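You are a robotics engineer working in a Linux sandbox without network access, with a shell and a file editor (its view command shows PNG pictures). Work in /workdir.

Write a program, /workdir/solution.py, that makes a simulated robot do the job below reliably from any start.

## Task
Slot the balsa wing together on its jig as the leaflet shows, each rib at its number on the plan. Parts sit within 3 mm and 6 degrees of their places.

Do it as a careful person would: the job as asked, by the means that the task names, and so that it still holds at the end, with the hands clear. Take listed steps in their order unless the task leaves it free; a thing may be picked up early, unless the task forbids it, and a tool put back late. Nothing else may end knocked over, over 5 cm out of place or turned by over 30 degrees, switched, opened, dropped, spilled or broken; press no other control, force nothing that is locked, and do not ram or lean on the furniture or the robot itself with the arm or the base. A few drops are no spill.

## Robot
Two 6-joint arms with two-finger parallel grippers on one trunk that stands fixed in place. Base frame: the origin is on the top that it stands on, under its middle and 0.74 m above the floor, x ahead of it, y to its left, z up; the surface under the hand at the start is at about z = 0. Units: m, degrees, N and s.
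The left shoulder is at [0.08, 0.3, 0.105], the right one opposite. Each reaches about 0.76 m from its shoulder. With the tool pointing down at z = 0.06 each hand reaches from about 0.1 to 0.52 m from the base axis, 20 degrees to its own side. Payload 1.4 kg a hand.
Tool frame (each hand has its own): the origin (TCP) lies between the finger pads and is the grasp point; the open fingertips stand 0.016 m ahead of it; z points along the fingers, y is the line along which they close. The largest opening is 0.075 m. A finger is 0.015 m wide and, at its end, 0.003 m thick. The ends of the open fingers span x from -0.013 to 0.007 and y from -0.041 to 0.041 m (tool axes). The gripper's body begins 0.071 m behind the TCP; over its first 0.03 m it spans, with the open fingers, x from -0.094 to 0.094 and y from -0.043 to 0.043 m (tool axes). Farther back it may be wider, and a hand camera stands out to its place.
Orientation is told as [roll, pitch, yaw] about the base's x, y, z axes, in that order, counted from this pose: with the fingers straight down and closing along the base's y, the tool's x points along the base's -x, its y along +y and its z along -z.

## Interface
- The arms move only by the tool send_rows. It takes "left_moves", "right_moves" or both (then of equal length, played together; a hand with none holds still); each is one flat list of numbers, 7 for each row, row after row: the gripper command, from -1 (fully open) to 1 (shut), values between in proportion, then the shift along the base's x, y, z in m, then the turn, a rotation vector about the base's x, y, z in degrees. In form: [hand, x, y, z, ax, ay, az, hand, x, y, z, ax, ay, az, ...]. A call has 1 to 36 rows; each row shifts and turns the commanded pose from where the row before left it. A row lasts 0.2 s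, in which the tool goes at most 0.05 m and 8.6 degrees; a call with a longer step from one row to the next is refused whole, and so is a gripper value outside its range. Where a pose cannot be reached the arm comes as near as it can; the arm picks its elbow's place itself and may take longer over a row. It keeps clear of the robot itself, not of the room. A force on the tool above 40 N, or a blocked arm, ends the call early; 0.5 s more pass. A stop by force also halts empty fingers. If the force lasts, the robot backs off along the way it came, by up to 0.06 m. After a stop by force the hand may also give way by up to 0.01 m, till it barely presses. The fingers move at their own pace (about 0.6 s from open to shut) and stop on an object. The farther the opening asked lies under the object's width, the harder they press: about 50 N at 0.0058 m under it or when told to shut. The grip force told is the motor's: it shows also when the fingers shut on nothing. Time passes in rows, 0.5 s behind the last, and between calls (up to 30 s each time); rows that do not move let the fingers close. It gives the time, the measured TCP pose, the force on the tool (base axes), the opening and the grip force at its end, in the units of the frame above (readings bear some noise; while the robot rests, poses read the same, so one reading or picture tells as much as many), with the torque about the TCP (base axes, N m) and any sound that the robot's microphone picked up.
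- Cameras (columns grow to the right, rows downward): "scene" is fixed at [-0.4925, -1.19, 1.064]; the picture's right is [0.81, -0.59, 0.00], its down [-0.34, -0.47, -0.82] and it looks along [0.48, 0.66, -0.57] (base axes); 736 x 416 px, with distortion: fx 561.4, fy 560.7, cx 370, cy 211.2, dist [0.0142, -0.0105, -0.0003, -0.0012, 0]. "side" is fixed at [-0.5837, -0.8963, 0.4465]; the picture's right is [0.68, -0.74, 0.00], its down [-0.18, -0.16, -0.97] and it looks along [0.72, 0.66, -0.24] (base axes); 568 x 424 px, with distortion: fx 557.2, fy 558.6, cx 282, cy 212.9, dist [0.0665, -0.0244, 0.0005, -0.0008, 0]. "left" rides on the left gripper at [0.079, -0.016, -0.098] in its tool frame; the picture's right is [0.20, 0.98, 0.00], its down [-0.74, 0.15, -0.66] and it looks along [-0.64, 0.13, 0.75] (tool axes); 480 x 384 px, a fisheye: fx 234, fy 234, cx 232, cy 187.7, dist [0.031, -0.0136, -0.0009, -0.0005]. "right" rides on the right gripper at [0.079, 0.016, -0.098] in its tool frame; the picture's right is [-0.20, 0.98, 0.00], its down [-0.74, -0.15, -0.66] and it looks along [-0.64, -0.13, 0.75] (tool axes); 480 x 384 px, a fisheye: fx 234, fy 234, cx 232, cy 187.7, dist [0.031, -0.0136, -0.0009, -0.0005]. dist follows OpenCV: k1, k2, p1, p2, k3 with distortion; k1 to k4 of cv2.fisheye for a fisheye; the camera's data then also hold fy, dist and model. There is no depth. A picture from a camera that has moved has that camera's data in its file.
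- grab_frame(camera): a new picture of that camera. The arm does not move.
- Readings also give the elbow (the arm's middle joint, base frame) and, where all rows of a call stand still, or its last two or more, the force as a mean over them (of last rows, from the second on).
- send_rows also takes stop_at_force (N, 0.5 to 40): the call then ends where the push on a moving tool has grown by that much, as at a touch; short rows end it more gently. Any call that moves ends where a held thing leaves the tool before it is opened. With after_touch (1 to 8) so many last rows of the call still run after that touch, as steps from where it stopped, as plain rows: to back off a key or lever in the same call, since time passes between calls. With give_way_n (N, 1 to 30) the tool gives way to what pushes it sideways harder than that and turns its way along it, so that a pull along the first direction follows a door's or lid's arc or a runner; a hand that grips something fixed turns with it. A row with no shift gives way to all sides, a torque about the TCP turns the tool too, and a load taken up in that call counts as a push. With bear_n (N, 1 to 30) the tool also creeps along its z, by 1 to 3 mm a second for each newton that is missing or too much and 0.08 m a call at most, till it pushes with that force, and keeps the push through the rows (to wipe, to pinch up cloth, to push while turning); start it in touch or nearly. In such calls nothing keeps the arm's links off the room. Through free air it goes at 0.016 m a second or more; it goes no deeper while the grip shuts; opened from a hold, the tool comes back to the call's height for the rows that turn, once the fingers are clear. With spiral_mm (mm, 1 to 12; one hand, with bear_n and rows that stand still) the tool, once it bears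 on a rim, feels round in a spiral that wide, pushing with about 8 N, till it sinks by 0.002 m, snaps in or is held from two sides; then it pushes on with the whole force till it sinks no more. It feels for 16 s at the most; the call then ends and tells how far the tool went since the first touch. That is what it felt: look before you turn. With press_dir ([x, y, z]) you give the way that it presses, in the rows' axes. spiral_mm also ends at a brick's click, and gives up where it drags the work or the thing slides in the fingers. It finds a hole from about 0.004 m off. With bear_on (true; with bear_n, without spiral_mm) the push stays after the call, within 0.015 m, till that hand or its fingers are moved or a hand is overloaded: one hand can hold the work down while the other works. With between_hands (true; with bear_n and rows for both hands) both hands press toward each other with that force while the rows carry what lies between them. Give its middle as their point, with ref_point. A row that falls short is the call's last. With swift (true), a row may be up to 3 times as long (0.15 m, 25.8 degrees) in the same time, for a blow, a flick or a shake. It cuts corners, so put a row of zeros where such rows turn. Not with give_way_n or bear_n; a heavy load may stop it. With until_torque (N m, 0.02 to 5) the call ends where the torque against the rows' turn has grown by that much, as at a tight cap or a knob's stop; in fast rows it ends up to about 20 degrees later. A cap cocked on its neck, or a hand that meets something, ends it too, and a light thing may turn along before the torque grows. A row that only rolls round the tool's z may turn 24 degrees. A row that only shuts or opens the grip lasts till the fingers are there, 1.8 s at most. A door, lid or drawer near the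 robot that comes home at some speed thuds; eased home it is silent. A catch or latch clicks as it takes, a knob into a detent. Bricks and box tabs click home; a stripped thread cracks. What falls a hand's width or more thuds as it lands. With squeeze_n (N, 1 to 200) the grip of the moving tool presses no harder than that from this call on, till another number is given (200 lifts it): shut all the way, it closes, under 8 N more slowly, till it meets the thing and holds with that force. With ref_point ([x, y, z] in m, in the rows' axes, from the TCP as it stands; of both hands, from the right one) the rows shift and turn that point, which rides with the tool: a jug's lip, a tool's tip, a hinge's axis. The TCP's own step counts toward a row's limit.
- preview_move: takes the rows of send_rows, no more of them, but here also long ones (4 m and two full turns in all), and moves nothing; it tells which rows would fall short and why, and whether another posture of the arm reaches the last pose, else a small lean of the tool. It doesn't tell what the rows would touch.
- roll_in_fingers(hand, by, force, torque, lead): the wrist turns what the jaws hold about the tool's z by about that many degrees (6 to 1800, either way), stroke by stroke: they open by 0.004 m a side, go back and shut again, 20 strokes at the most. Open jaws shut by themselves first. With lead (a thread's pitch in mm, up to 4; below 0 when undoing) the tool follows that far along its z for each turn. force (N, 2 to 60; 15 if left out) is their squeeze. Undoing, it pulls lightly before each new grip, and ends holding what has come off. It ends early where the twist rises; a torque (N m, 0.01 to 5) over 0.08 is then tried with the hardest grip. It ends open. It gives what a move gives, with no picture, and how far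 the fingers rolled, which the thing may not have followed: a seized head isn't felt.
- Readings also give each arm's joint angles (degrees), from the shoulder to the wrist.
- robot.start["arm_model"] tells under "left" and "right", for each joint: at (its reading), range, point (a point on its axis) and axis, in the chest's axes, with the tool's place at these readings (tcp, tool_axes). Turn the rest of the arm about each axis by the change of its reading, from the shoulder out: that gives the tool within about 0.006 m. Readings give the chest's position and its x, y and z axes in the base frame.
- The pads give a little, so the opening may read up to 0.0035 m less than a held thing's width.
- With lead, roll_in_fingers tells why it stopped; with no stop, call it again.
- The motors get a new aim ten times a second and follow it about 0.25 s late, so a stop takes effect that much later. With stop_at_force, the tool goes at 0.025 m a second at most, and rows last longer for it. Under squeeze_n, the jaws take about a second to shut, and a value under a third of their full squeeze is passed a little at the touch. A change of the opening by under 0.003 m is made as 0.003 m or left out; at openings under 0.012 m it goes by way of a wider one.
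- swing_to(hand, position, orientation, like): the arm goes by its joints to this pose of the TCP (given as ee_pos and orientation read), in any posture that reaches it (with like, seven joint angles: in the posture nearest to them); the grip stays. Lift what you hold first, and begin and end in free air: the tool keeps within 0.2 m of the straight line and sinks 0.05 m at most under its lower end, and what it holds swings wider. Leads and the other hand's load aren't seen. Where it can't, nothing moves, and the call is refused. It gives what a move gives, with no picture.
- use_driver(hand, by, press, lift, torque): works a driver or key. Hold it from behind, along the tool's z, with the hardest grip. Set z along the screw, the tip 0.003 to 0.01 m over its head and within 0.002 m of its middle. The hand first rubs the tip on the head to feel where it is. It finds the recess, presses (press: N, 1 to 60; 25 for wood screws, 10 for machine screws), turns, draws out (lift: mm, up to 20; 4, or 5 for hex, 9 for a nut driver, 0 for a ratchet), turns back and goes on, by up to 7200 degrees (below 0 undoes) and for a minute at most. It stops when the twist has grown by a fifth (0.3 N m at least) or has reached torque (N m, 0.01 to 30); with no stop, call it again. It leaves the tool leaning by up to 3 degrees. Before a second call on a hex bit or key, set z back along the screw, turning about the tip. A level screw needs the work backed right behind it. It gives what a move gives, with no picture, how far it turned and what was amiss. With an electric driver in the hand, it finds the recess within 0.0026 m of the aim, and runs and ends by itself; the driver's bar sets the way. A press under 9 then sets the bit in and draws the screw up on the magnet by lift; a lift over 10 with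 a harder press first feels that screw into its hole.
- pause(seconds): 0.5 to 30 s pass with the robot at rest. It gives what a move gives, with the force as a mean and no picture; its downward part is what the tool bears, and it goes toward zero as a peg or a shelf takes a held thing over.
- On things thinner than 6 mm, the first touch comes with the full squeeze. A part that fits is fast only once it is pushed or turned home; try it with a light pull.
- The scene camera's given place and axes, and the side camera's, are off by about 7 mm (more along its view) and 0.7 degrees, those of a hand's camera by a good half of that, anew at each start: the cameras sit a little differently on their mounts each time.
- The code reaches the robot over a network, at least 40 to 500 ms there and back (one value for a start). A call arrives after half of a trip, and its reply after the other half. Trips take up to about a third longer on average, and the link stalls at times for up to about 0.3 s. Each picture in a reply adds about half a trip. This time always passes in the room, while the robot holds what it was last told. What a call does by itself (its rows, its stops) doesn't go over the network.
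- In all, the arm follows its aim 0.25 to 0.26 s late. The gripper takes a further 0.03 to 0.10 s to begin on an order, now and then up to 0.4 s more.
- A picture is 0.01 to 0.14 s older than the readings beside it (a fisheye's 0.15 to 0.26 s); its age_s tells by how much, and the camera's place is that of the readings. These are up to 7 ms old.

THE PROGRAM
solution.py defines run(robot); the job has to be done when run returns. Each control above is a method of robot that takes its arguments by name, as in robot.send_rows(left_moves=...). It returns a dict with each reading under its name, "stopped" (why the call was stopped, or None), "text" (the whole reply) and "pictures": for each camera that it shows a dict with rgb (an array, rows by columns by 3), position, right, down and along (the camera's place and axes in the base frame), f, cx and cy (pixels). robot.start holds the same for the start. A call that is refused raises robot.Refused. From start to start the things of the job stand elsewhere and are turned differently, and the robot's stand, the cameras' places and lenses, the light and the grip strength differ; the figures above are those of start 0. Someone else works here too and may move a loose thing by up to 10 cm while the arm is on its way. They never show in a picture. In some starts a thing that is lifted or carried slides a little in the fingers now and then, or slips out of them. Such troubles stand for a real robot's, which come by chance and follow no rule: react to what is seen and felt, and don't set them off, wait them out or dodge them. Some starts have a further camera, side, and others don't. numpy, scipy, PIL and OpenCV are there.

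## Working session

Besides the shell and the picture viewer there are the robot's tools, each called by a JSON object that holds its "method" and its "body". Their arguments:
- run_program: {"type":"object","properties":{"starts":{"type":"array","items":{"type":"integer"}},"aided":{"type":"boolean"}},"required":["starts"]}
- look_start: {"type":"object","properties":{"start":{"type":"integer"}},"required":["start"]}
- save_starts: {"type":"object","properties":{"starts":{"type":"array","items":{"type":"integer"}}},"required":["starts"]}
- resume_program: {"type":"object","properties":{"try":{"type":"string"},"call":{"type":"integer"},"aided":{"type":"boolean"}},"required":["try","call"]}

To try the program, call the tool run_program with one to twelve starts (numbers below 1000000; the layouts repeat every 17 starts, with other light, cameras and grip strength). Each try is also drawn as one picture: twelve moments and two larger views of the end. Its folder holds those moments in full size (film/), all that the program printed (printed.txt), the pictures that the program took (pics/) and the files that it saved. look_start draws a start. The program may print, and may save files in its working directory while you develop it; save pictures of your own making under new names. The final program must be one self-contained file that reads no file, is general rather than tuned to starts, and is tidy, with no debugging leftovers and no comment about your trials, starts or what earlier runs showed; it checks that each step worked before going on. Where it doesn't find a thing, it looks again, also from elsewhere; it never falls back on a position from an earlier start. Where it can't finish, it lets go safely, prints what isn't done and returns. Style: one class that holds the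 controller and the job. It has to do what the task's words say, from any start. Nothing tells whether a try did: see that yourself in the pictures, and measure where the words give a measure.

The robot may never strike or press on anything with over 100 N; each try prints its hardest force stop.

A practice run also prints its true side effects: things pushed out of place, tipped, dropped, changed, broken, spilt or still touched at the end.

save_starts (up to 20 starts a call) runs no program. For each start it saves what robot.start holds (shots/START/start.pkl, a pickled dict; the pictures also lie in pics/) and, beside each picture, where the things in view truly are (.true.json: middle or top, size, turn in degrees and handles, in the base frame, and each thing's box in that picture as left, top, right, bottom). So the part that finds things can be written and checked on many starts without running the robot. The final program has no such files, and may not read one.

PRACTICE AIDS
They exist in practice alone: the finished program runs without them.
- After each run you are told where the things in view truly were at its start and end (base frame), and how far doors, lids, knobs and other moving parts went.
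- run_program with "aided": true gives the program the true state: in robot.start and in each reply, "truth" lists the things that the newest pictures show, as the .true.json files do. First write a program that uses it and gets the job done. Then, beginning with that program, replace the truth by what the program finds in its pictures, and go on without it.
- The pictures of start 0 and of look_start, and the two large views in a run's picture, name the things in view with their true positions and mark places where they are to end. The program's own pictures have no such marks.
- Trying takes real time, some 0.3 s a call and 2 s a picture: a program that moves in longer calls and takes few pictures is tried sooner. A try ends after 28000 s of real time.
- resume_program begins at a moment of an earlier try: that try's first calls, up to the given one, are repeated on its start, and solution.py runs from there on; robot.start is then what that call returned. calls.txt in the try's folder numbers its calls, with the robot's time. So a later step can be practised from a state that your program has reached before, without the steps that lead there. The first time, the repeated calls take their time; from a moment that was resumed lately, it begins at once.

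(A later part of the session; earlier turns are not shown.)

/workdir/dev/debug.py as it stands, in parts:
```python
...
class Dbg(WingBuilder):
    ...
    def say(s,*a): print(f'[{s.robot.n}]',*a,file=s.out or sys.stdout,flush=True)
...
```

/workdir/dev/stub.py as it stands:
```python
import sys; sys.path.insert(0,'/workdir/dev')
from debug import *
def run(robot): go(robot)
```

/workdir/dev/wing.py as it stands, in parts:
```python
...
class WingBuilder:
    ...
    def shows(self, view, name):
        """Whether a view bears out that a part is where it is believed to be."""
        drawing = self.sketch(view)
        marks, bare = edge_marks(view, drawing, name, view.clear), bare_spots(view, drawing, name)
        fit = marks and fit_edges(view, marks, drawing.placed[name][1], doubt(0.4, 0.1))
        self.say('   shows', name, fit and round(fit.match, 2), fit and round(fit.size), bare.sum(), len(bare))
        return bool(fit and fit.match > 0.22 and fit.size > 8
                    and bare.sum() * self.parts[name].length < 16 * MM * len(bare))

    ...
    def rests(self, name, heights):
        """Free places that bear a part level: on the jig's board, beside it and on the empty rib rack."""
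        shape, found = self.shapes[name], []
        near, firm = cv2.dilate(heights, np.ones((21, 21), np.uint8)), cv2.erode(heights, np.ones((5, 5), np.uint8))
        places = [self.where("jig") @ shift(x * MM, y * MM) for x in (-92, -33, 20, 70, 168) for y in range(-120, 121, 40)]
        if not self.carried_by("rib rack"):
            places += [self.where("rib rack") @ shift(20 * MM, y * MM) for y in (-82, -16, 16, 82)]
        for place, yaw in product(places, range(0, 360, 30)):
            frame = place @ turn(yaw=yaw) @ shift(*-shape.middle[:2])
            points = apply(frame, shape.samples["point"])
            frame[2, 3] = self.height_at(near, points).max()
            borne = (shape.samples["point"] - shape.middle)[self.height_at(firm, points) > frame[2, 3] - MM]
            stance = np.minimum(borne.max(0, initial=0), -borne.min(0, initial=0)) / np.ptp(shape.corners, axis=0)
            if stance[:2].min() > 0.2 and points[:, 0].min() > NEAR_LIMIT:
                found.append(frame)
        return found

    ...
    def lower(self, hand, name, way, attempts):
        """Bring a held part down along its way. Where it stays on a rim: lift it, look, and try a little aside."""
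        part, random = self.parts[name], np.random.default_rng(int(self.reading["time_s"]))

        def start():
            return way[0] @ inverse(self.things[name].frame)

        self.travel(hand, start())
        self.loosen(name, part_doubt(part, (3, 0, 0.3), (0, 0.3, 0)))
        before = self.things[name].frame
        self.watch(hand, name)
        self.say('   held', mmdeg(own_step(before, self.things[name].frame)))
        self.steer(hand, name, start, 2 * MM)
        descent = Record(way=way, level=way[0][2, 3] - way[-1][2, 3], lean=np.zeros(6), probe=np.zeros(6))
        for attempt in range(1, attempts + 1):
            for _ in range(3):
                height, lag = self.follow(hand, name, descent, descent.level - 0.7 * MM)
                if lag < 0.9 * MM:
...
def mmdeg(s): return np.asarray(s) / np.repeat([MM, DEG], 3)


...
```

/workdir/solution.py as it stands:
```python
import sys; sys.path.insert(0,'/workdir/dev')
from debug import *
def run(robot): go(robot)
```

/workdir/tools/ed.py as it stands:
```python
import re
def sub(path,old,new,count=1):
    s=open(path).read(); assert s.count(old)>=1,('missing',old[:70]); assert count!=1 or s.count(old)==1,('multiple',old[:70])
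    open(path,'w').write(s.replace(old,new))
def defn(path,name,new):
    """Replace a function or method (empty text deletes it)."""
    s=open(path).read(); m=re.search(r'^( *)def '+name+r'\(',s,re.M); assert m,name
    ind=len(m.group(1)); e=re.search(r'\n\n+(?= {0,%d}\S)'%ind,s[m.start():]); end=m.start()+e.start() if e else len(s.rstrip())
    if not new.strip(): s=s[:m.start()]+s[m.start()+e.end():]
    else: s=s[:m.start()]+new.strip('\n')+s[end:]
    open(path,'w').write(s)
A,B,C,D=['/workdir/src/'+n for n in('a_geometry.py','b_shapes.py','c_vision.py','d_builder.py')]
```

```bash
cd /workdir && python - <<'E'
import sys; sys.path.insert(0,'tools')
from ed import *
sub(D,'for x in (-92, -33, 20, 70, 168)','for x in (-33, 20, 70, 168, -92)')
E
./mk; cat > mkfinal <<'E'
#!/bin/sh
# builds the self-contained program
cd /workdir && ./mk && python - <<'P'
import re
s=open('dev/wing.py').read()
s=''.join(l for l in s.splitlines(True) if 'self.say(' not in l and not l.strip().startswith('before = self.things'))
s=re.sub(r'def mmdeg.*\n\n\n','',s)
open('final.py','w').write(s); compile(s,'final.py','exec')
print(len(s.splitlines()),'lines; longest',max(map(len,s.splitlines())))
P
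E
chmod +x mkfinal; ./mkfinal; python tools/t18.py 14 7 53 | cut -c1-300;  grep "plan rib [23]" /tmp/o.txt; cp dev/stub.py solution.py
```

```text
1592 lines; longest 127

[0] plan main spar left grip 13 cant 0 0.0 direct inf (array([286.98,  88.29,  12.  ]), 151)
[19] plan main spar left grip 4 cant 0 0.0 direct 0.0 None
[315] plan tip block left grip 11 cant 0 1.4 direct 5.5 (array([179.18, -55.27,   0.  ]), 91)
[335] plan tip block right grip 4 cant 0 0.0 direct 0.0 None
far 0.231
masp 38 274 187; resp 19 129 200; tred 19 134 183; ri1 40 316 123; ri2 40 305 108; ri3 40 322 188; ri4 19 149 86; ri5 20 174 92; ri6 20 173 215; ri7 20 171 72; ri8 20 171 149; ri9 20 171 70; tibl 40 354 211; do 21 168 192; tosp 20 150 185; 
[116] plan rib 2 right grip 13 cant 0 0.0 direct 16.4 (array([236.72,  41.48,  12.  ]), -89)
[136] plan rib 2 left grip 4 cant 0 0.0 direct 0.0 None
[156] plan rib 3 right grip 13 cant 0 0.0 direct 4.6 (array([236.77,  39.23,  12.  ]), -89)
[176] plan rib 3 left grip 4 cant 0 0.0 direct 0.0 None
```

{"method": "run_program", "body": {"starts": [17,18,19,20,21,22,23,25,27,31,32,33], "aided": true}}

```text
start 17: the program ran to its end; ended at 1668 s after 660 calls; force stops 0; side effects: none; picture: runs/015_start17/film.png
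truly, at the start (base frame, m): number one rib middle [0.388, -0.329, 0.018], turned 180.0 degrees; number two rib middle [0.289, -0.326, 0.018], turned -180.0 degrees; number three rib middle [0.454, -0.324, 0.018], turned 180.0 degrees; number four rib middle [0.223, -0.322, 0.018], turned -180.0 degrees; number five rib middle [0.355, -0.32, 0.018], turned -180.0 degrees; number six rib middle [0.487, -0.317, 0.018], turned -180.0 degrees; number seven rib middle [0.256, -0.315, 0.018], turned -180.0 degrees; number eight rib middle [0.421, -0.313, 0.018], turned -180.0 degrees; number nine rib middle [0.322, -0.311, 0.018], turned -180.0 degrees; main spar middle [0.261, 0.022, 0.019], turned 129.0 degrees; rear spar middle [0.381, 0.254, 0.018], turned 0.0 degrees; trailing edge strip middle [0.38, 0.372, 0.016], turned 6.0 degrees; leading edge dowel middle [0.383, 0.286, 0.016], turned 0.0 degrees; top spar middle [0.383, 0.32, 0.016], turned 0.0 degrees; wing tip block middle [0.452, -0.018, 0.008], turned 9.0 degrees; black gear middle [0.343, -0.51, 0.019], turned -90.0 degrees
truly, at the end (base frame, m): number one rib middle [0.304, 0.15, 0.024], turned -90.0 degrees; number two rib middle [0.302, 0.11, 0.024], turned -90.0 degrees; number three rib middle [0.3, 0.07, 0.024], turned -90.0 degrees; number four rib middle [0.298, 0.03, 0.024], turned -90.0 degrees; number five rib middle [0.295, -0.01, 0.024], turned -90.0 degrees; number six rib middle [0.293, -0.05, 0.024], turned -90.0 degrees; number seven rib middle [0.291, -0.09, 0.024], turned -90.0 degrees; number eight rib middle [0.289, -0.13, 0.024], turned -90.0 degrees; number nine rib middle [0.287, -0.17, 0.024], turned -90.0 degrees; main spar middle [0.271, -0.013, 0.019], turned -90.0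 degrees; rear spar middle [0.317, -0.013, 0.018], turned -90.0 degrees; trailing edge strip middle [0.364, -0.007, 0.016], turned -90.0 degrees; leading edge dowel middle [0.24, -0.007, 0.019], turned -90.0 degrees; top spar middle [0.271, -0.006, 0.033], turned -90.0 degrees; wing tip block middle [0.296, -0.189, 0.02], turned -90.0 degrees; ball bearing middle [0.233, -0.51, 0.017], turned -90.0 degrees
The wing is slotted together.
calls 660 sim 1668.0 cpu 118 wall 1537

start 18: the program ran to its end; ended at 617 s after 276 calls; force stops 0; side effects: none; picture: runs/015_start18/film.png
truly, at the start (base frame, m): number one rib middle [0.388, -0.329, 0.018], turned 180.0 degrees; number two rib middle [0.289, -0.326, 0.018], turned -180.0 degrees; number three rib middle [0.454, -0.324, 0.018], turned 180.0 degrees; number four rib middle [0.223, -0.322, 0.018], turned -180.0 degrees; number five rib middle [0.355, -0.32, 0.018], turned -180.0 degrees; number six rib middle [0.487, -0.317, 0.018], turned -180.0 degrees; number seven rib middle [0.256, -0.315, 0.018], turned -180.0 degrees; number eight rib middle [0.421, -0.313, 0.018], turned -180.0 degrees; number nine rib middle [0.322, -0.311, 0.018], turned -180.0 degrees; main spar middle [0.357, 0.058, 0.019], turned -82.0 degrees; rear spar middle [0.381, 0.254, 0.018], turned 0.0 degrees; trailing edge strip middle [0.38, 0.372, 0.016], turned 6.0 degrees; leading edge dowel middle [0.383, 0.286, 0.016], turned 0.0 degrees; top spar middle [0.383, 0.32, 0.016], turned 0.0 degrees; wing tip block middle [0.476, -0.012, 0.008], turned -5.0 degrees; black gear middle [0.343, -0.51, 0.019], turned -90.0 degrees
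truly, at the end (base frame, m): number one rib middle [0.305, 0.15, 0.024], turned -90.0 degrees; number two rib middle [0.302, 0.11, 0.024], turned -90.0 degrees; number three rib middle [0.301, 0.071, 0.024], turned -90.0 degrees; number four rib middle [0.223, -0.322, 0.018], turned -180.0 degrees; number five rib middle [0.355, -0.32, 0.018], turned -180.0 degrees; number six rib middle [0.487, -0.317, 0.018], turned -180.0 degrees; number seven rib middle [0.256, -0.315, 0.018], turned -180.0 degrees; number eight rib middle [0.421, -0.313, 0.018], turned -180.0 degrees; number nine rib middle [0.322, -0.311, 0.018], turned -180.0 degrees; main spar middle [0.271, -0.013, 0.019], turned -90.0 degrees; rear spar middle [0.317, -0.013, 0.018], turned -90.0 degrees; trailing edge strip middle [0.365, -0.007, 0.016], turned -90.0 degrees; leading edge dowel middle [0.383, 0.286, 0.016], turned 0.0 degrees; top spar middle [0.383, 0.32, 0.016], turned 0.0 degrees; wing tip block middle [0.476, -0.012, 0.008], turned -5.0 degrees; brass gear middle [0.288, -0.51, 0.019], turned -90.0 degrees
Not done, for no grip reaches the rib 4. Left to fit: rib 4, rib 5, rib 6, rib 7, rib 8, rib 9, tip block, dowel, top spar.
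calls 276 sim 616.9 cpu 78 wall 672

start 19: the program ran to its end; ended at 1600 s after 781 calls; force stops 0; side effects: none; picture: runs/015_start19/film.png
truly, at the start (base frame, m): number one rib middle [0.388, -0.229, 0.018], turned 180.0 degrees; number two rib middle [0.289, -0.226, 0.018], turned -180.0 degrees; number three rib middle [0.454, -0.224, 0.018], turned 180.0 degrees; number four rib middle [0.223, -0.222, 0.018], turned -180.0 degrees; number five rib middle [0.355, -0.22, 0.018], turned -180.0 degrees; number six rib middle [0.487, -0.217, 0.018], turned -180.0 degrees; number seven rib middle [0.256, -0.215, 0.018], turned -180.0 degrees; number eight rib middle [0.421, -0.213, 0.018], turned -180.0 degrees; number nine rib middle [0.322, -0.211, 0.018], turned -180.0 degrees; main spar middle [0.24, 0.111, 0.019], turned -156.0 degrees; rear spar middle [0.381, 0.354, 0.018], turned 0.0 degrees; trailing edge strip middle [0.38, 0.472, 0.016], turned 6.0 degrees; leading edge dowel middle [0.383, 0.386, 0.016], turned 0.0 degrees; top spar middle [0.383, 0.42, 0.016], turned 0.0 degrees; wing tip block middle [0.6, -0.244, 0.008], turned 171.0 degrees; black gear middle [0.343, -0.41, 0.019], turned -90.0 degrees
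truly, at the end (base frame, m): number one rib middle [0.304, 0.25, 0.024], turned -90.0 degrees; number two rib middle [0.302, 0.21, 0.024], turned -90.0 degrees; number three rib middle [0.3, 0.17, 0.024], turned -90.0 degrees; number four rib middle [0.298, 0.13, 0.024], turned -90.0 degrees; number five rib middle [0.296, 0.09, 0.024], turned -90.0 degrees; number six rib middle [0.294, 0.05, 0.024], turned -90.0 degrees; number seven rib middle [0.291, 0.01, 0.024], turned -90.0 degrees; number eight rib middle [0.289, -0.03, 0.024], turned -90.0 degrees; number nine rib middle [0.287, -0.07, 0.024], turned -90.0 degrees; main spar middle [0.271, 0.087, 0.019], turned -90.0 degrees; rear spar middle [0.317, 0.087, 0.018], turned -90.0 degrees; trailing edge strip middle [0.365, 0.093, 0.016], turned -90.0 degrees; leading edge dowel middle [0.24, 0.093, 0.019], turned -90.0 degrees; top spar middle [0.271, 0.093, 0.033], turned -90.0 degrees; wing tip block middle [0.296, -0.089, 0.02], turned -90.0 degrees; output gear middle [0.288, -0.46, 0.026], turned -90.0 degrees
the tip block isn't where it was
the tip block isn't where it was
The wing is slotted together.
calls 781 sim 1600.3 cpu 143 wall 1587

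start 20: the program ran to its end; ended at 1153 s after 596 calls; force stops 0; side effects: none; picture: runs/015_start20/film.png
truly, at the start (base frame, m): number one rib middle [0.388, -0.329, 0.018], turned 180.0 degrees; number two rib middle [0.289, -0.326, 0.018], turned -180.0 degrees; number three rib middle [0.454, -0.324, 0.018], turned 180.0 degrees; number four rib middle [0.223, -0.322, 0.018], turned -180.0 degrees; number five rib middle [0.355, -0.32, 0.018], turned -180.0 degrees; number six rib middle [0.487, -0.317, 0.018], turned -180.0 degrees; number seven rib middle [0.256, -0.315, 0.018], turned -180.0 degrees; number eight rib middle [0.421, -0.313, 0.018], turned -180.0 degrees; number nine rib middle [0.322, -0.311, 0.018], turned -180.0 degrees; main spar middle [0.381, 0.222, 0.019], turned 0.0 degrees; rear spar middle [0.381, 0.254, 0.018], turned 0.0 degrees; trailing edge strip middle [0.38, 0.372, 0.016], turned 6.0 degrees; leading edge dowel middle [0.383, 0.286, 0.016], turned 0.0 degrees; top spar middle [0.383, 0.32, 0.016], turned 0.0 degrees; wing tip block middle [0.452, -0.12, 0.008], turned 4.0 degrees; black gear middle [0.343, -0.51, 0.019], turned -90.0 degrees
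truly, at the end (base frame, m): number one rib middle [0.304, 0.15, 0.024], turned -90.0 degrees; number two rib middle [0.302, 0.11, 0.024], turned -90.0 degrees; number three rib middle [0.3, 0.07, 0.024], turned -90.0 degrees; number four rib middle [0.298, 0.03, 0.024], turned -90.0 degrees; number five rib middle [0.295, -0.01, 0.024], turned -90.0 degrees; number six rib middle [0.293, -0.05, 0.024], turned -90.0 degrees; number seven rib middle [0.291, -0.09, 0.024], turned -90.0 degrees; number eight rib middle [0.289, -0.13, 0.024], turned -90.0 degrees; number nine rib middle [0.287, -0.17, 0.024], turned -90.0 degrees; main spar middle [0.271, -0.013, 0.019], turned -90.0 degrees; rear spar middle [0.317, -0.013, 0.018], turned -90.0 degrees; trailing edge strip middle [0.365, -0.007, 0.016], turned -90.0 degrees; leading edge dowel middle [0.24, -0.006, 0.019], turned -90.0 degrees; top spar middle [0.271, -0.007, 0.033], turned -90.0 degrees; wing tip block middle [0.295, -0.189, 0.02], turned -90.0 degrees; brass gear middle [0.288, -0.51, 0.019], turned -90.0 degrees
The wing is slotted together.
calls 596 sim 1153.3 cpu 92 wall 1054

start 21: the program ran to its end; ended at 1455 s after 740 calls; force stops 0; side effects: none; picture: runs/015_start21/film.png
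truly, at the start (base frame, m): number one rib middle [0.388, -0.229, 0.018], turned 180.0 degrees; number two rib middle [0.289, -0.226, 0.018], turned -180.0 degrees; number three rib middle [0.454, -0.224, 0.018], turned 180.0 degrees; number four rib middle [0.223, -0.222, 0.018], turned -180.0 degrees; number five rib middle [0.355, -0.22, 0.018], turned -180.0 degrees; number six rib middle [0.487, -0.217, 0.018], turned -180.0 degrees; number seven rib middle [0.256, -0.215, 0.018], turned -180.0 degrees; number eight rib middle [0.421, -0.213, 0.018], turned -180.0 degrees; number nine rib middle [0.322, -0.211, 0.018], turned -180.0 degrees; main spar middle [0.278, 0.097, 0.019], turned 154.0 degrees; rear spar middle [0.381, 0.354, 0.018], turned 0.0 degrees; trailing edge strip middle [0.38, 0.472, 0.016], turned 6.0 degrees; leading edge dowel middle [0.383, 0.386, 0.016], turned 0.0 degrees; top spar middle [0.383, 0.42, 0.016], turned 0.0 degrees; wing tip block middle [0.469, -0.053, 0.008], turned -3.0 degrees; black gear middle [0.343, -0.41, 0.019], turned -90.0 degrees
truly, at the end (base frame, m): number one rib middle [0.304, 0.25, 0.024], turned -90.0 degrees; number two rib middle [0.302, 0.21, 0.024], turned -90.0 degrees; number three rib middle [0.3, 0.17, 0.024], turned -90.0 degrees; number four rib middle [0.298, 0.13, 0.024], turned -90.0 degrees; number five rib middle [0.296, 0.09, 0.024], turned -90.0 degrees; number six rib middle [0.294, 0.05, 0.024], turned -90.0 degrees; number seven rib middle [0.291, 0.01, 0.024], turned -90.0 degrees; number eight rib middle [0.289, -0.03, 0.024], turned -90.0 degrees; number nine rib middle [0.287, -0.07, 0.024], turned -90.0 degrees; main spar middle [0.271, 0.087, 0.019], turned -90.0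 degrees; rear spar middle [0.317, 0.087, 0.018], turned -90.0 degrees; trailing edge strip middle [0.364, 0.093, 0.016], turned -90.0 degrees; leading edge dowel middle [0.24, 0.093, 0.019], turned -90.0 degrees; top spar middle [0.271, 0.093, 0.033], turned -90.0 degrees; wing tip block middle [0.295, -0.089, 0.02], turned -90.0 degrees; ball bearing middle [0.233, -0.41, 0.017], turned -90.0 degrees
The wing is slotted together.
calls 740 sim 1454.9 cpu 126 wall 1444

start 22: the program ran to its end; ended at 1544 s after 651 calls; force stops 0; side effects: none; picture: runs/015_start22/film.png
truly, at the start (base frame, m): number one rib middle [0.388, -0.329, 0.018], turned 180.0 degrees; number two rib middle [0.289, -0.326, 0.018], turned -180.0 degrees; number three rib middle [0.454, -0.324, 0.018], turned 180.0 degrees; number four rib middle [0.223, -0.322, 0.018], turned -180.0 degrees; number five rib middle [0.355, -0.32, 0.018], turned -180.0 degrees; number six rib middle [0.487, -0.317, 0.018], turned -180.0 degrees; number seven rib middle [0.256, -0.315, 0.018], turned -180.0 degrees; number eight rib middle [0.421, -0.313, 0.018], turned -180.0 degrees; number nine rib middle [0.322, -0.311, 0.018], turned -180.0 degrees; main spar middle [0.201, 0.088, 0.018], turned -35.0 degrees; rear spar middle [0.383, 0.239, 0.018], turned 1.0 degrees; trailing edge strip middle [0.38, 0.372, 0.016], turned 6.0 degrees; leading edge dowel middle [0.383, 0.286, 0.016], turned 0.0 degrees; top spar middle [0.383, 0.32, 0.016], turned 0.0 degrees; wing tip block middle [0.456, -0.147, 0.008], turned -14.0 degrees; black gear middle [0.343, -0.51, 0.019], turned -90.0 degrees
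truly, at the end (base frame, m): number one rib middle [0.304, 0.15, 0.024], turned -90.0 degrees; number two rib middle [0.302, 0.11, 0.024], turned -90.0 degrees; number three rib middle [0.3, 0.07, 0.024], turned -90.0 degrees; number four rib middle [0.298, 0.03, 0.024], turned -90.0 degrees; number five rib middle [0.296, -0.01, 0.024], turned -90.0 degrees; number six rib middle [0.293, -0.05, 0.024], turned -90.0 degrees; number seven rib middle [0.291, -0.09, 0.024], turned -90.0 degrees; number eight rib middle [0.289, -0.13, 0.024], turned -90.0 degrees; number nine rib middle [0.287, -0.17, 0.024], turned -90.0 degrees; main spar middle [0.271, -0.013, 0.019], turned -90.0 degrees; rear spar middle [0.317, -0.013, 0.018], turned -90.0 degrees; trailing edge strip middle [0.365, -0.007, 0.016], turned -90.0 degrees; leading edge dowel middle [0.24, -0.007, 0.019], turned -90.0 degrees; top spar middle [0.271, -0.006, 0.033], turned -90.0 degrees; wing tip block middle [0.296, -0.189, 0.02], turned -90.0 degrees; ball bearing middle [0.233, -0.51, 0.017], turned -90.0 degrees
The wing is slotted together.
calls 651 sim 1544.2 cpu 159 wall 1475

start 23: the program ran to its end; ended at 1538 s after 755 calls; force stops 0; side effects: none; picture: runs/015_start23/film.png
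truly, at the start (base frame, m): number one rib middle [0.388, -0.229, 0.018], turned 180.0 degrees; number two rib middle [0.289, -0.226, 0.018], turned -180.0 degrees; number three rib middle [0.454, -0.224, 0.018], turned 180.0 degrees; number four rib middle [0.223, -0.222, 0.018], turned -180.0 degrees; number five rib middle [0.355, -0.22, 0.018], turned -180.0 degrees; number six rib middle [0.487, -0.217, 0.018], turned -180.0 degrees; number seven rib middle [0.256, -0.215, 0.018], turned -180.0 degrees; number eight rib middle [0.421, -0.213, 0.018], turned -180.0 degrees; number nine rib middle [0.322, -0.211, 0.018], turned -180.0 degrees; main spar middle [0.321, 0.02, 0.019], turned 125.0 degrees; rear spar middle [0.381, 0.354, 0.018], turned 0.0 degrees; trailing edge strip middle [0.38, 0.472, 0.016], turned 6.0 degrees; leading edge dowel middle [0.383, 0.386, 0.016], turned 0.0 degrees; top spar middle [0.383, 0.42, 0.016], turned 0.0 degrees; wing tip block middle [0.477, 0.021, 0.008], turned 4.0 degrees; black gear middle [0.343, -0.41, 0.019], turned -90.0 degrees
truly, at the end (base frame, m): number one rib middle [0.305, 0.251, 0.024], turned -90.0 degrees; number two rib middle [0.302, 0.21, 0.024], turned -90.0 degrees; number three rib middle [0.3, 0.17, 0.024], turned -90.0 degrees; number four rib middle [0.298, 0.13, 0.024], turned -90.0 degrees; number five rib middle [0.296, 0.09, 0.024], turned -90.0 degrees; number six rib middle [0.293, 0.05, 0.024], turned -90.0 degrees; number seven rib middle [0.291, 0.01, 0.024], turned -90.0 degrees; number eight rib middle [0.288, -0.03, 0.024], turned -90.0 degrees; number nine rib middle [0.286, -0.07, 0.024], turned -90.0 degrees; main spar middle [0.271, 0.087, 0.019], turned -90.0 degrees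; rear spar middle [0.317, 0.087, 0.018], turned -90.0 degrees; trailing edge strip middle [0.364, 0.093, 0.016], turned -90.0 degrees; leading edge dowel middle [0.383, 0.386, 0.016], turned 0.0 degrees; top spar middle [0.383, 0.42, 0.016], turned 0.0 degrees; wing tip block middle [0.29, -0.092, 0.028], turned -89.0 degrees; ball bearing middle [0.233, -0.41, 0.017], turned -90.0 degrees
the right hand has come down on something
the right hand has come down on something
the right hand has come down on something
the tip block isn't where it was
Not done, for the tip block isn't to be seen. Left to fit: tip block, dowel, top spar.
calls 755 sim 1537.6 cpu 150 wall 1498

start 25: the program ran to its end; ended at 541 s after 258 calls; force stops 0; side effects: none; picture: runs/015_start25/film.png
truly, at the start (base frame, m): number one rib middle [0.388, -0.329, 0.018], turned 180.0 degrees; number two rib middle [0.289, -0.326, 0.018], turned -180.0 degrees; number three rib middle [0.454, -0.324, 0.018], turned 180.0 degrees; number four rib middle [0.223, -0.322, 0.018], turned -180.0 degrees; number five rib middle [0.355, -0.32, 0.018], turned -180.0 degrees; number six rib middle [0.487, -0.317, 0.018], turned -180.0 degrees; number seven rib middle [0.256, -0.315, 0.018], turned -180.0 degrees; number eight rib middle [0.421, -0.313, 0.018], turned -180.0 degrees; number nine rib middle [0.322, -0.311, 0.018], turned -180.0 degrees; main spar middle [0.233, 0.01, 0.019], turned -19.0 degrees; rear spar middle [0.381, 0.254, 0.018], turned 0.0 degrees; trailing edge strip middle [0.38, 0.372, 0.016], turned 6.0 degrees; leading edge dowel middle [0.383, 0.286, 0.016], turned 0.0 degrees; top spar middle [0.383, 0.32, 0.016], turned 0.0 degrees;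 wing tip block middle [0.454, 0.023, 0.008], turned -11.0 degrees; black gear middle [0.343, -0.51, 0.019], turned -90.0 degrees
truly, at the end (base frame, m): number one rib middle [0.305, 0.15, 0.024], turned -90.0 degrees; number two rib middle [0.302, 0.11, 0.024], turned -90.0 degrees; number three rib middle [0.301, 0.07, 0.024], turned -90.0 degrees; number four rib middle [0.223, -0.322, 0.018], turned -180.0 degrees; number five rib middle [0.355, -0.32, 0.018], turned -180.0 degrees; number six rib middle [0.487, -0.317, 0.018], turned -180.0 degrees; number seven rib middle [0.256, -0.315, 0.018], turned -180.0 degrees; number eight rib middle [0.421, -0.313, 0.018], turned -180.0 degrees; number nine rib middle [0.322, -0.311, 0.018], turned -180.0 degrees; main spar middle [0.271, -0.013, 0.019], turned -90.0 degrees; rear spar middle [0.317, -0.013, 0.018], turned -90.0 degrees; trailing edge strip middle [0.365, -0.007, 0.016], turned -90.0 degrees; leading edge dowel middle [0.383, 0.286, 0.016], turned 0.0 degrees; top spar middle [0.383, 0.32, 0.016], turned 0.0 degrees; wing tip block middle [0.454, 0.023, 0.008], turned -11.0 degrees; ball bearing middle [0.233, -0.51, 0.017], turned -90.0 degrees
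Not done, for no grip reaches the rib 4. Left to fit: rib 4, rib 5, rib 6, rib 7, rib 8, rib 9, tip block, dowel, top spar.
calls 258 sim 541.2 cpu 67 wall 573

start 27: the program ran to its end; ended at 1466 s after 752 calls; force stops 0; side effects: none; picture: runs/015_start27/film.png
truly, at the start (base frame, m): number one rib middle [0.388, -0.329, 0.018], turned 180.0 degrees; number two rib middle [0.289, -0.326, 0.018], turned -180.0 degrees; number three rib middle [0.454, -0.324, 0.018], turned 180.0 degrees; number four rib middle [0.223, -0.322, 0.018], turned -180.0 degrees; number five rib middle [0.355, -0.32, 0.018], turned -180.0 degrees; number six rib middle [0.487, -0.317, 0.018], turned -180.0 degrees; number seven rib middle [0.256, -0.315, 0.018], turned -180.0 degrees; number eight rib middle [0.421, -0.313, 0.018], turned -180.0 degrees; number nine rib middle [0.322, -0.311, 0.018], turned -180.0 degrees; main spar middle [0.287, -0.032, 0.019], turned -78.0 degrees; rear spar middle [0.381, 0.254, 0.018], turned 0.0 degrees; trailing edge strip middle [0.38, 0.372, 0.016], turned 6.0 degrees; leading edge dowel middle [0.383, 0.286, 0.016], turned 0.0 degrees; top spar middle [0.383, 0.32, 0.016], turned 0.0 degrees; wing tip block middle [0.598, -0.3, 0.008], turned -89.0 degrees; black gear middle [0.343, -0.51, 0.019], turned -90.0 degrees
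truly, at the end (base frame, m): number one rib middle [0.305, 0.15, 0.024], turned -90.0 degrees; number two rib middle [0.302, 0.11, 0.024], turned -90.0 degrees; number three rib middle [0.3, 0.07, 0.024], turned -90.0 degrees; number four rib middle [0.298, 0.03, 0.024], turned -90.0 degrees; number five rib middle [0.296, -0.01, 0.024], turned -90.0 degrees; number six rib middle [0.294, -0.05, 0.024], turned -90.0 degrees; number seven rib middle [0.291, -0.09, 0.024], turned -90.0 degrees; number eight rib middle [0.289, -0.13, 0.024], turned -90.0 degrees; number nine rib middle [0.287, -0.17, 0.024], turned -90.0 degrees; main spar middle [0.271, -0.014, 0.019], turned -90.0 degrees; rear spar middle [0.317, -0.014, 0.018], turned -90.0 degrees; trailing edge strip middle [0.365, -0.007, 0.016], turned -90.0 degrees; leading edge dowel middle [0.24, -0.007, 0.019], turned -90.0 degrees; top spar middle [0.271, -0.007, 0.033], turned -90.0 degrees; wing tip block middle [0.296, -0.188, 0.02], turned -90.0 degrees; ball bearing middle [0.233, -0.51, 0.017], turned -90.0 degrees
the right arm stopped: stopped in row 14 (right hand): the held thing left the tool; the commanded pose is now the measured one
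The wing is slotted together.
calls 752 sim 1465.5 cpu 154 wall 1437

start 31: the program ran to its end; ended at 1540 s after 780 calls; force stops 0; side effects: none; picture: runs/015_start31/film.png
truly, at the start (base frame, m): number one rib middle [0.388, -0.229, 0.018], turned 180.0 degrees; number two rib middle [0.289, -0.226, 0.018], turned -180.0 degrees; number three rib middle [0.454, -0.224, 0.018], turned 180.0 degrees; number four rib middle [0.223, -0.222, 0.018], turned -180.0 degrees; number five rib middle [0.355, -0.22, 0.018], turned -180.0 degrees; number six rib middle [0.487, -0.217, 0.018], turned -180.0 degrees; number seven rib middle [0.256, -0.215, 0.018], turned -180.0 degrees; number eight rib middle [0.421, -0.213, 0.018], turned -180.0 degrees; number nine rib middle [0.322, -0.211, 0.018], turned -180.0 degrees; main spar middle [0.327, 0.177, 0.019], turned 8.0 degrees; rear spar middle [0.381, 0.354, 0.018], turned 0.0 degrees; trailing edge strip middle [0.38, 0.472, 0.016], turned 6.0 degrees; leading edge dowel middle [0.383, 0.386, 0.016], turned 0.0 degrees; top spar middle [0.383, 0.42, 0.016], turned 0.0 degrees; wing tip block middle [0.465, -0.001, 0.008], turned 18.0 degrees; black gear middle [0.343, -0.41, 0.019], turned -90.0 degrees
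truly, at the end (base frame, m): number one rib middle [0.304, 0.25, 0.024], turned -90.0 degrees; number two rib middle [0.302, 0.21, 0.024], turned -90.0 degrees; number three rib middle [0.3, 0.17, 0.024], turned -90.0 degrees; number four rib middle [0.297, 0.13, 0.024], turned -90.0 degrees; number five rib middle [0.295, 0.09, 0.024], turned -90.0 degrees; number six rib middle [0.293, 0.05, 0.024], turned -90.0 degrees; number seven rib middle [0.291, 0.01, 0.024], turned -90.0 degrees; number eight rib middle [0.288, -0.03, 0.024], turned -90.0 degrees; number nine rib middle [0.286, -0.07, 0.024], turned -90.0 degrees; main spar middle [0.271, 0.087, 0.019], turned -90.0 degrees; rear spar middle [0.317, 0.087, 0.018], turned -90.0 degrees; trailing edge strip middle [0.365, 0.093, 0.016], turned -90.0 degrees; leading edge dowel middle [0.24, 0.094, 0.019], turned -90.0 degrees; top spar middle [0.27, 0.094, 0.033], turned -90.0 degrees; wing tip block middle [0.296, -0.089, 0.02], turned -90.0 degrees; ball bearing middle [0.233, -0.41, 0.017], turned -90.0 degrees
the tip block isn't where it was
The wing is slotted together.
calls 780 sim 1540.0 cpu 141 wall 1531

start 32: the program ran to its end; ended at 1313 s after 684 calls; force stops 1, the hardest at 40 N; side effects: none; picture: runs/015_start32/film.png
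truly, at the start (base frame, m): number one rib middle [0.388, -0.229, 0.018], turned 180.0 degrees; number two rib middle [0.289, -0.226, 0.018], turned -180.0 degrees; number three rib middle [0.454, -0.224, 0.018], turned 180.0 degrees; number four rib middle [0.223, -0.222, 0.018], turned -180.0 degrees; number five rib middle [0.355, -0.22, 0.018], turned -180.0 degrees; number six rib middle [0.487, -0.217, 0.018], turned -180.0 degrees; number seven rib middle [0.256, -0.215, 0.018], turned -180.0 degrees; number eight rib middle [0.421, -0.213, 0.018], turned -180.0 degrees; number nine rib middle [0.322, -0.211, 0.018], turned -180.0 degrees; main spar middle [0.381, 0.322, 0.019], turned 0.0 degrees; rear spar middle [0.381, 0.354, 0.018], turned 0.0 degrees; trailing edge strip middle [0.38, 0.472, 0.016], turned 6.0 degrees; leading edge dowel middle [0.383, 0.386, 0.016], turned 0.0 degrees; top spar middle [0.383, 0.42, 0.016], turned 0.0 degrees; wing tip block middle [0.456, -0.052, 0.008], turned 2.0 degrees; black gear middle [0.343, -0.41, 0.019], turned -90.0 degrees
truly, at the end (base frame, m): number one rib middle [0.305, 0.25, 0.024], turned -90.0 degrees; number two rib middle [0.302, 0.21, 0.024], turned -90.0 degrees; number three rib middle [0.3, 0.17, 0.024], turned -90.0 degrees; number four rib middle [0.298, 0.13, 0.024], turned -90.0 degrees; number five rib middle [0.296, 0.09, 0.024], turned -90.0 degrees; number six rib middle [0.294, 0.05, 0.024], turned -90.0 degrees; number seven rib middle [0.291, 0.01, 0.024], turned -90.0 degrees; number eight rib middle [0.289, -0.03, 0.024], turned -90.0 degrees; number nine rib middle [0.287, -0.07, 0.024], turned -90.0 degrees; main spar middle [0.271, 0.087, 0.019], turned -90.0 degrees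; rear spar middle [0.317, 0.087, 0.018], turned -90.0 degrees; trailing edge strip middle [0.365, 0.093, 0.016], turned -90.0 degrees; leading edge dowel middle [0.241, 0.094, 0.019], turned -90.0 degrees; top spar middle [0.272, 0.094, 0.033], turned -90.0 degrees; wing tip block middle [0.296, -0.088, 0.02], turned -90.0 degrees; ball bearing middle [0.233, -0.41, 0.017], turned -90.0 degrees
the right arm stopped: stopped in row 1 (right hand): the force on the tool passed its limit at 40 N (the readings are from after the stop); the commanded pose is now the measured one
The wing is slotted together.
calls 684 sim 1313.3 cpu 106 wall 1208

start 33: the program ran to its end; ended at 1719 s after 728 calls; force stops 1, the hardest at 40 N; side effects: none; picture: runs/015_start33/film.png
truly, at the start (base frame, m): number one rib middle [0.388, -0.229, 0.018], turned 180.0 degrees; number two rib middle [0.289, -0.226, 0.018], turned -180.0 degrees; number three rib middle [0.454, -0.224, 0.018], turned 180.0 degrees; number four rib middle [0.223, -0.222, 0.018], turned -180.0 degrees; number five rib middle [0.355, -0.22, 0.018], turned -180.0 degrees; number six rib middle [0.487, -0.217, 0.018], turned -180.0 degrees; number seven rib middle [0.256, -0.215, 0.018], turned -180.0 degrees; number eight rib middle [0.421, -0.213, 0.018], turned -180.0 degrees; number nine rib middle [0.322, -0.211, 0.018], turned -180.0 degrees; main spar middle [0.244, 0.065, 0.019], turned -131.0 degrees; rear spar middle [0.384, 0.341, 0.018], turned 1.0 degrees; trailing edge strip middle [0.38, 0.472, 0.016], turned 6.0 degrees; leading edge dowel middle [0.383, 0.386, 0.016], turned 0.0 degrees; top spar middle [0.383, 0.42, 0.016], turned 0.0 degrees; wing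 tip block middle [0.428, -0.057, 0.008], turned 179.0 degrees; black gear middle [0.343, -0.41, 0.019], turned -90.0 degrees
truly, at the end (base frame, m): number one rib middle [0.305, 0.25, 0.024], turned -90.0 degrees; number two rib middle [0.302, 0.21, 0.024], turned -90.0 degrees; number three rib middle [0.3, 0.17, 0.024], turned -90.0 degrees; number four rib middle [0.298, 0.13, 0.024], turned -90.0 degrees; number five rib middle [0.296, 0.09, 0.024], turned -90.0 degrees; number six rib middle [0.293, 0.05, 0.024], turned -90.0 degrees; number seven rib middle [0.291, 0.01, 0.024], turned -90.0 degrees; number eight rib middle [0.289, -0.03, 0.024], turned -90.0 degrees; number nine rib middle [0.287, -0.069, 0.024], turned -90.0 degrees; main spar middle [0.271, 0.087, 0.019], turned -90.0 degrees; rear spar middle [0.317, 0.087, 0.018], turned -90.0 degrees; trailing edge strip middle [0.365, 0.093, 0.016], turned -90.0 degrees; leading edge dowel middle [0.383, 0.386, 0.016], turned 0.0 degrees; top spar middle [0.383, 0.42, 0.016], turned 0.0 degrees; wing tip block middle [0.424, -0.057, 0.014], turned -180.0 degrees; ball bearing middle [0.233, -0.41, 0.017], turned -90.0 degrees
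the right arm stopped: stopped in row 1 (right hand): the force on the tool passed its limit at 40 N (the readings are from after the stop); the commanded pose is now the measured one
the tip block isn't where it was
Not done, for the tip block isn't to be seen. Left to fit: tip block, dowel, top spar.
calls 728 sim 1719.1 cpu 160 wall 1607
```

```bash
cd /workdir; for s in 19 23 27 31 32 33; do echo "== $s"; grep -nE "TROUBLE" runs/015_start$s/dbg.txt | cut -c1-150; done; grep -A60 -m1 "plan tip" runs/015_start23/dbg.txt | grep -v " look " | cut -c1-210 | head -70
```

```text
== 19
576:[587] TROUBLE the tip block isn't where it was
611:[627] TROUBLE the tip block isn't where it was
616:[633] TROUBLE the tip block isn't where it was
617:[637] TROUBLE the tip block isn't where it was
== 23
82:[59] TROUBLE the right hand has come down on something
94:[75] TROUBLE the right hand has come down on something
106:[91] TROUBLE the right hand has come down on something
637:[660] TROUBLE the tip block isn't where it was
== 27
545:[554] TROUBLE the right arm stopped: stopped in row 14 (right hand): the held thing left the tool; the commanded pose is now the measured one
546:[558] TROUBLE the right arm stopped: stopped in row 14 (right hand): the held thing left the tool; the commanded pose is now the measured one
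== 31
645:[658] TROUBLE the tip block isn't where it was
== 32
426:[452] TROUBLE the right arm stopped: stopped in row 1 (right hand): the force on the tool passed its limit at 40 N (the readings are from after th
== 33
419:[397] TROUBLE the right arm stopped: stopped in row 1 (right hand): the force on the tool passed its limit at 40 N (the readings are from after th
644:[633] TROUBLE the tip block isn't where it was
[573] plan tip block left grip 11 cant 0 2.0 direct 11.7 (array([170.96, -60.66,   0.  ]), 89)
[578]    shows tip block 0.68 146 0 5310
[578]    steer [-0.59  0.52 -2.71  0.37  0.06  0.12] aim [-0.15 -0.04 -0.01 -0.12  0.17 -0.14] trim [ 1.48  2.19  4.04 -0.43 -0.18  0.02]
[581]    shows tip block 0.69 132 0 7130
[581]    steer [ 1.79 -2.17  3.16 -0.39 -0.53  0.03] aim [-0.18 -0.05 -0.09 -0.04  0.13  0.02] trim [-0.23  3.85  1.58 -0.17  0.26  0.03]
[584]    shows tip block 0.64 160 0 6914
[584]    steer [-1.94  1.34 -4.38  0.23  0.49 -0.01] aim [-0.22  0.15 -0.   -0.09 -0.22 -0.05] trim [ 0.92  3.18  3.48 -0.22 -0.01  0.06]
[587]    shows tip block 0.66 165 0 6930
[587]    steer [-1.1   0.35 -0.08  0.08  0.14 -0.01] aim [-0.03 -0.04  0.01  0.01  0.07  0.03] trim [ 1.43  2.98  3.77 -0.28 -0.08  0.09]
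[588]    gap 30.4
[592]    shows tip block 0.7 116 0 6452
[592]    held [ 0.3   0.47 -0.02 -0.07 -0.21 -0.24]
[595]    shows tip block 0.65 116 0 6448
[595]    steer [ 0.99 -0.76  1.43 -0.06 -0.31 -0.  ] aim [ 0.04  0.05  0.02  0.03 -0.01  0.05] trim [ 0.97  3.61  3.   -0.25  0.12  0.16]
[596]      down 7.3 [ 0.84  0.59  7.31  0.1  -0.12  0.17] lean [-0.42 -0.29 -0.08]  0.8
[597]      down 6.6 [ 0.69  0.57  6.79  0.1  -0.02  0.23] lean [-0.76 -0.58 -0.2 ]  -0.3
[598]      down 5.9 [-0.08 -1.35  6.47  0.   -0.01 -0.08] lean [-0.72  0.1  -0.16]  -0.5
[599]      down 3.2 [-1.03  1.96  2.48  0.29  0.07  0.08] lean [-0.21 -0.88 -0.2 ]  0.0
[600]      down -0.8 [-0.    0.02 -0.14 -0.01 -0.01  0.01] lean [-0.21 -0.9  -0.2 ]  2.0
[601]      down -3.4 [-0.35 -1.3  -0.86 -0.21 -0.09 -0.06] lean [-0.03 -0.25 -0.18]  4.4
[602]      down -4.2 [ 0.6  -1.02 -0.97 -0.52 -0.08  0.14] lean [-0.33  0.27 -0.25]  8.9
[602]    lowered -1.0 probe [0. 0. 0.] part [-1.22 -0.72 -0.71 -0.09  0.52  0.14] in hand [ 0.24  0.54 -0.02 -0.06 -0.18 -0.29]
[603]      down -1.5 [ 0.55 -1.43 -0.29 -0.4   0.11 -0.04] lean [-0.61  0.98 -0.23]  3.4
[609]    shows tip block 0.61 113 0 3870
[609] state tip block [-92.84  32.15 -11.93  -0.05  -0.18  89.55] 202.2 243.7 truth (array([-116.25,   57.1 ,  -12.  ]), 0.0, 0, [0.0, 0.016])
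[609] plan tip block right grip 4 cant 0 0.0 direct 0.0 None
[614]    shows tip block 0.7 139 0 5113
[614]    steer [ 0.7   0.13 -1.41  1.09 -1.68  0.02] aim [ 0.04 -0.26 -0.   -0.23 -0.07  0.11] trim [ 7.35  0.24 -4.14  0.39  1.19 -0.53]
[617]    shows tip block 0.62 163 0 7890
[617]    steer [ 0.44  0.28 -0.69  0.13 -0.57  0.04] aim [-0.03 -0.13  0.    0.09  0.04  0.09] trim [ 7.42 -0.06 -3.86  0.25  1.65 -0.66]
[618]    gap 30.8
[622]    shows tip block 0.59 106 0 7178
[622]    held [-0.09  0.53  0.12 -0.05  0.03 -0.09]
[625]    shows tip block 0.6 107 0 7189
[625]    steer [ 1.01  0.18  0.86 -1.46  1.33 -0.36] aim [ 0.02  0.04  0.03 -0.18  0.    0.07] trim [ 7.23 -1.01 -4.33  1.42  0.58 -0.6 ]
[626]      down 16.3 [-1.1  -2.64 15.73 -0.6   0.6  -0.32] lean [0.54 0.51 0.16]  -0.7
[627]      down 15.6 [-0.09 -1.41 15.24 -0.4   0.39 -0.12] lean [0.58 0.44 0.22]  -0.2
[628]      down 11.9 [-0.71 -1.77 10.66 -0.49  0.59 -0.01] lean [0.93 0.75 0.23]  0.7
[629]      down 7.4 [-0.42 -1.05  8.07 -0.28  0.58 -0.01] lean [1.13 0.96 0.23]  4.6
[630]      down 4.8 [-0.71 -0.21  6.58 -0.07  0.77  0.1 ] lean [1.48 0.82 0.18]  7.3
[631]      down 1.8 [-0.73 -0.37  5.7   0.05  1.07 -0.  ] lean [1.85 0.81 0.18]  12.9
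[632]      down 3.7 [-1.38 -1.22  5.61 -0.14  0.97 -0.29] lean [2.5  1.22 0.33] W 4.2
[633]      down 2.3 [-1.38 -0.89  5.43 -0.53  1.29 -0.09] lean [2.5  1.48 0.37]  8.2
[634]      down 0.6 [-1.49 -0.66  4.83 -0.33  1.18  0.01] lean [2.5  1.64 0.37]  12.0
[634]    lowered 4.8 probe [0. 0. 0.] part [-1.95  0.73  5.18 -0.34  1.13 -0.33] in hand [-0.1   0.58  0.1   0.13  0.01 -0.16]
[635]      down 9.3 [ 1.29  0.36  9.23  0.05  0.46 -0.08] lean [0.6  0.21 0.22]  0.3
[636]    shows tip block 0.24 107 0 7194
[637]      down 8.6 [-1.75 -0.41  8.07 -0.22  0.57  0.07] lean [ 1.31 -0.09  0.17]  -0.4
[638]      down 7.9 [-0.17 -0.79  8.1  -0.21  0.47 -0.03] lean [ 1.24 -0.17  0.17]  0.1
```

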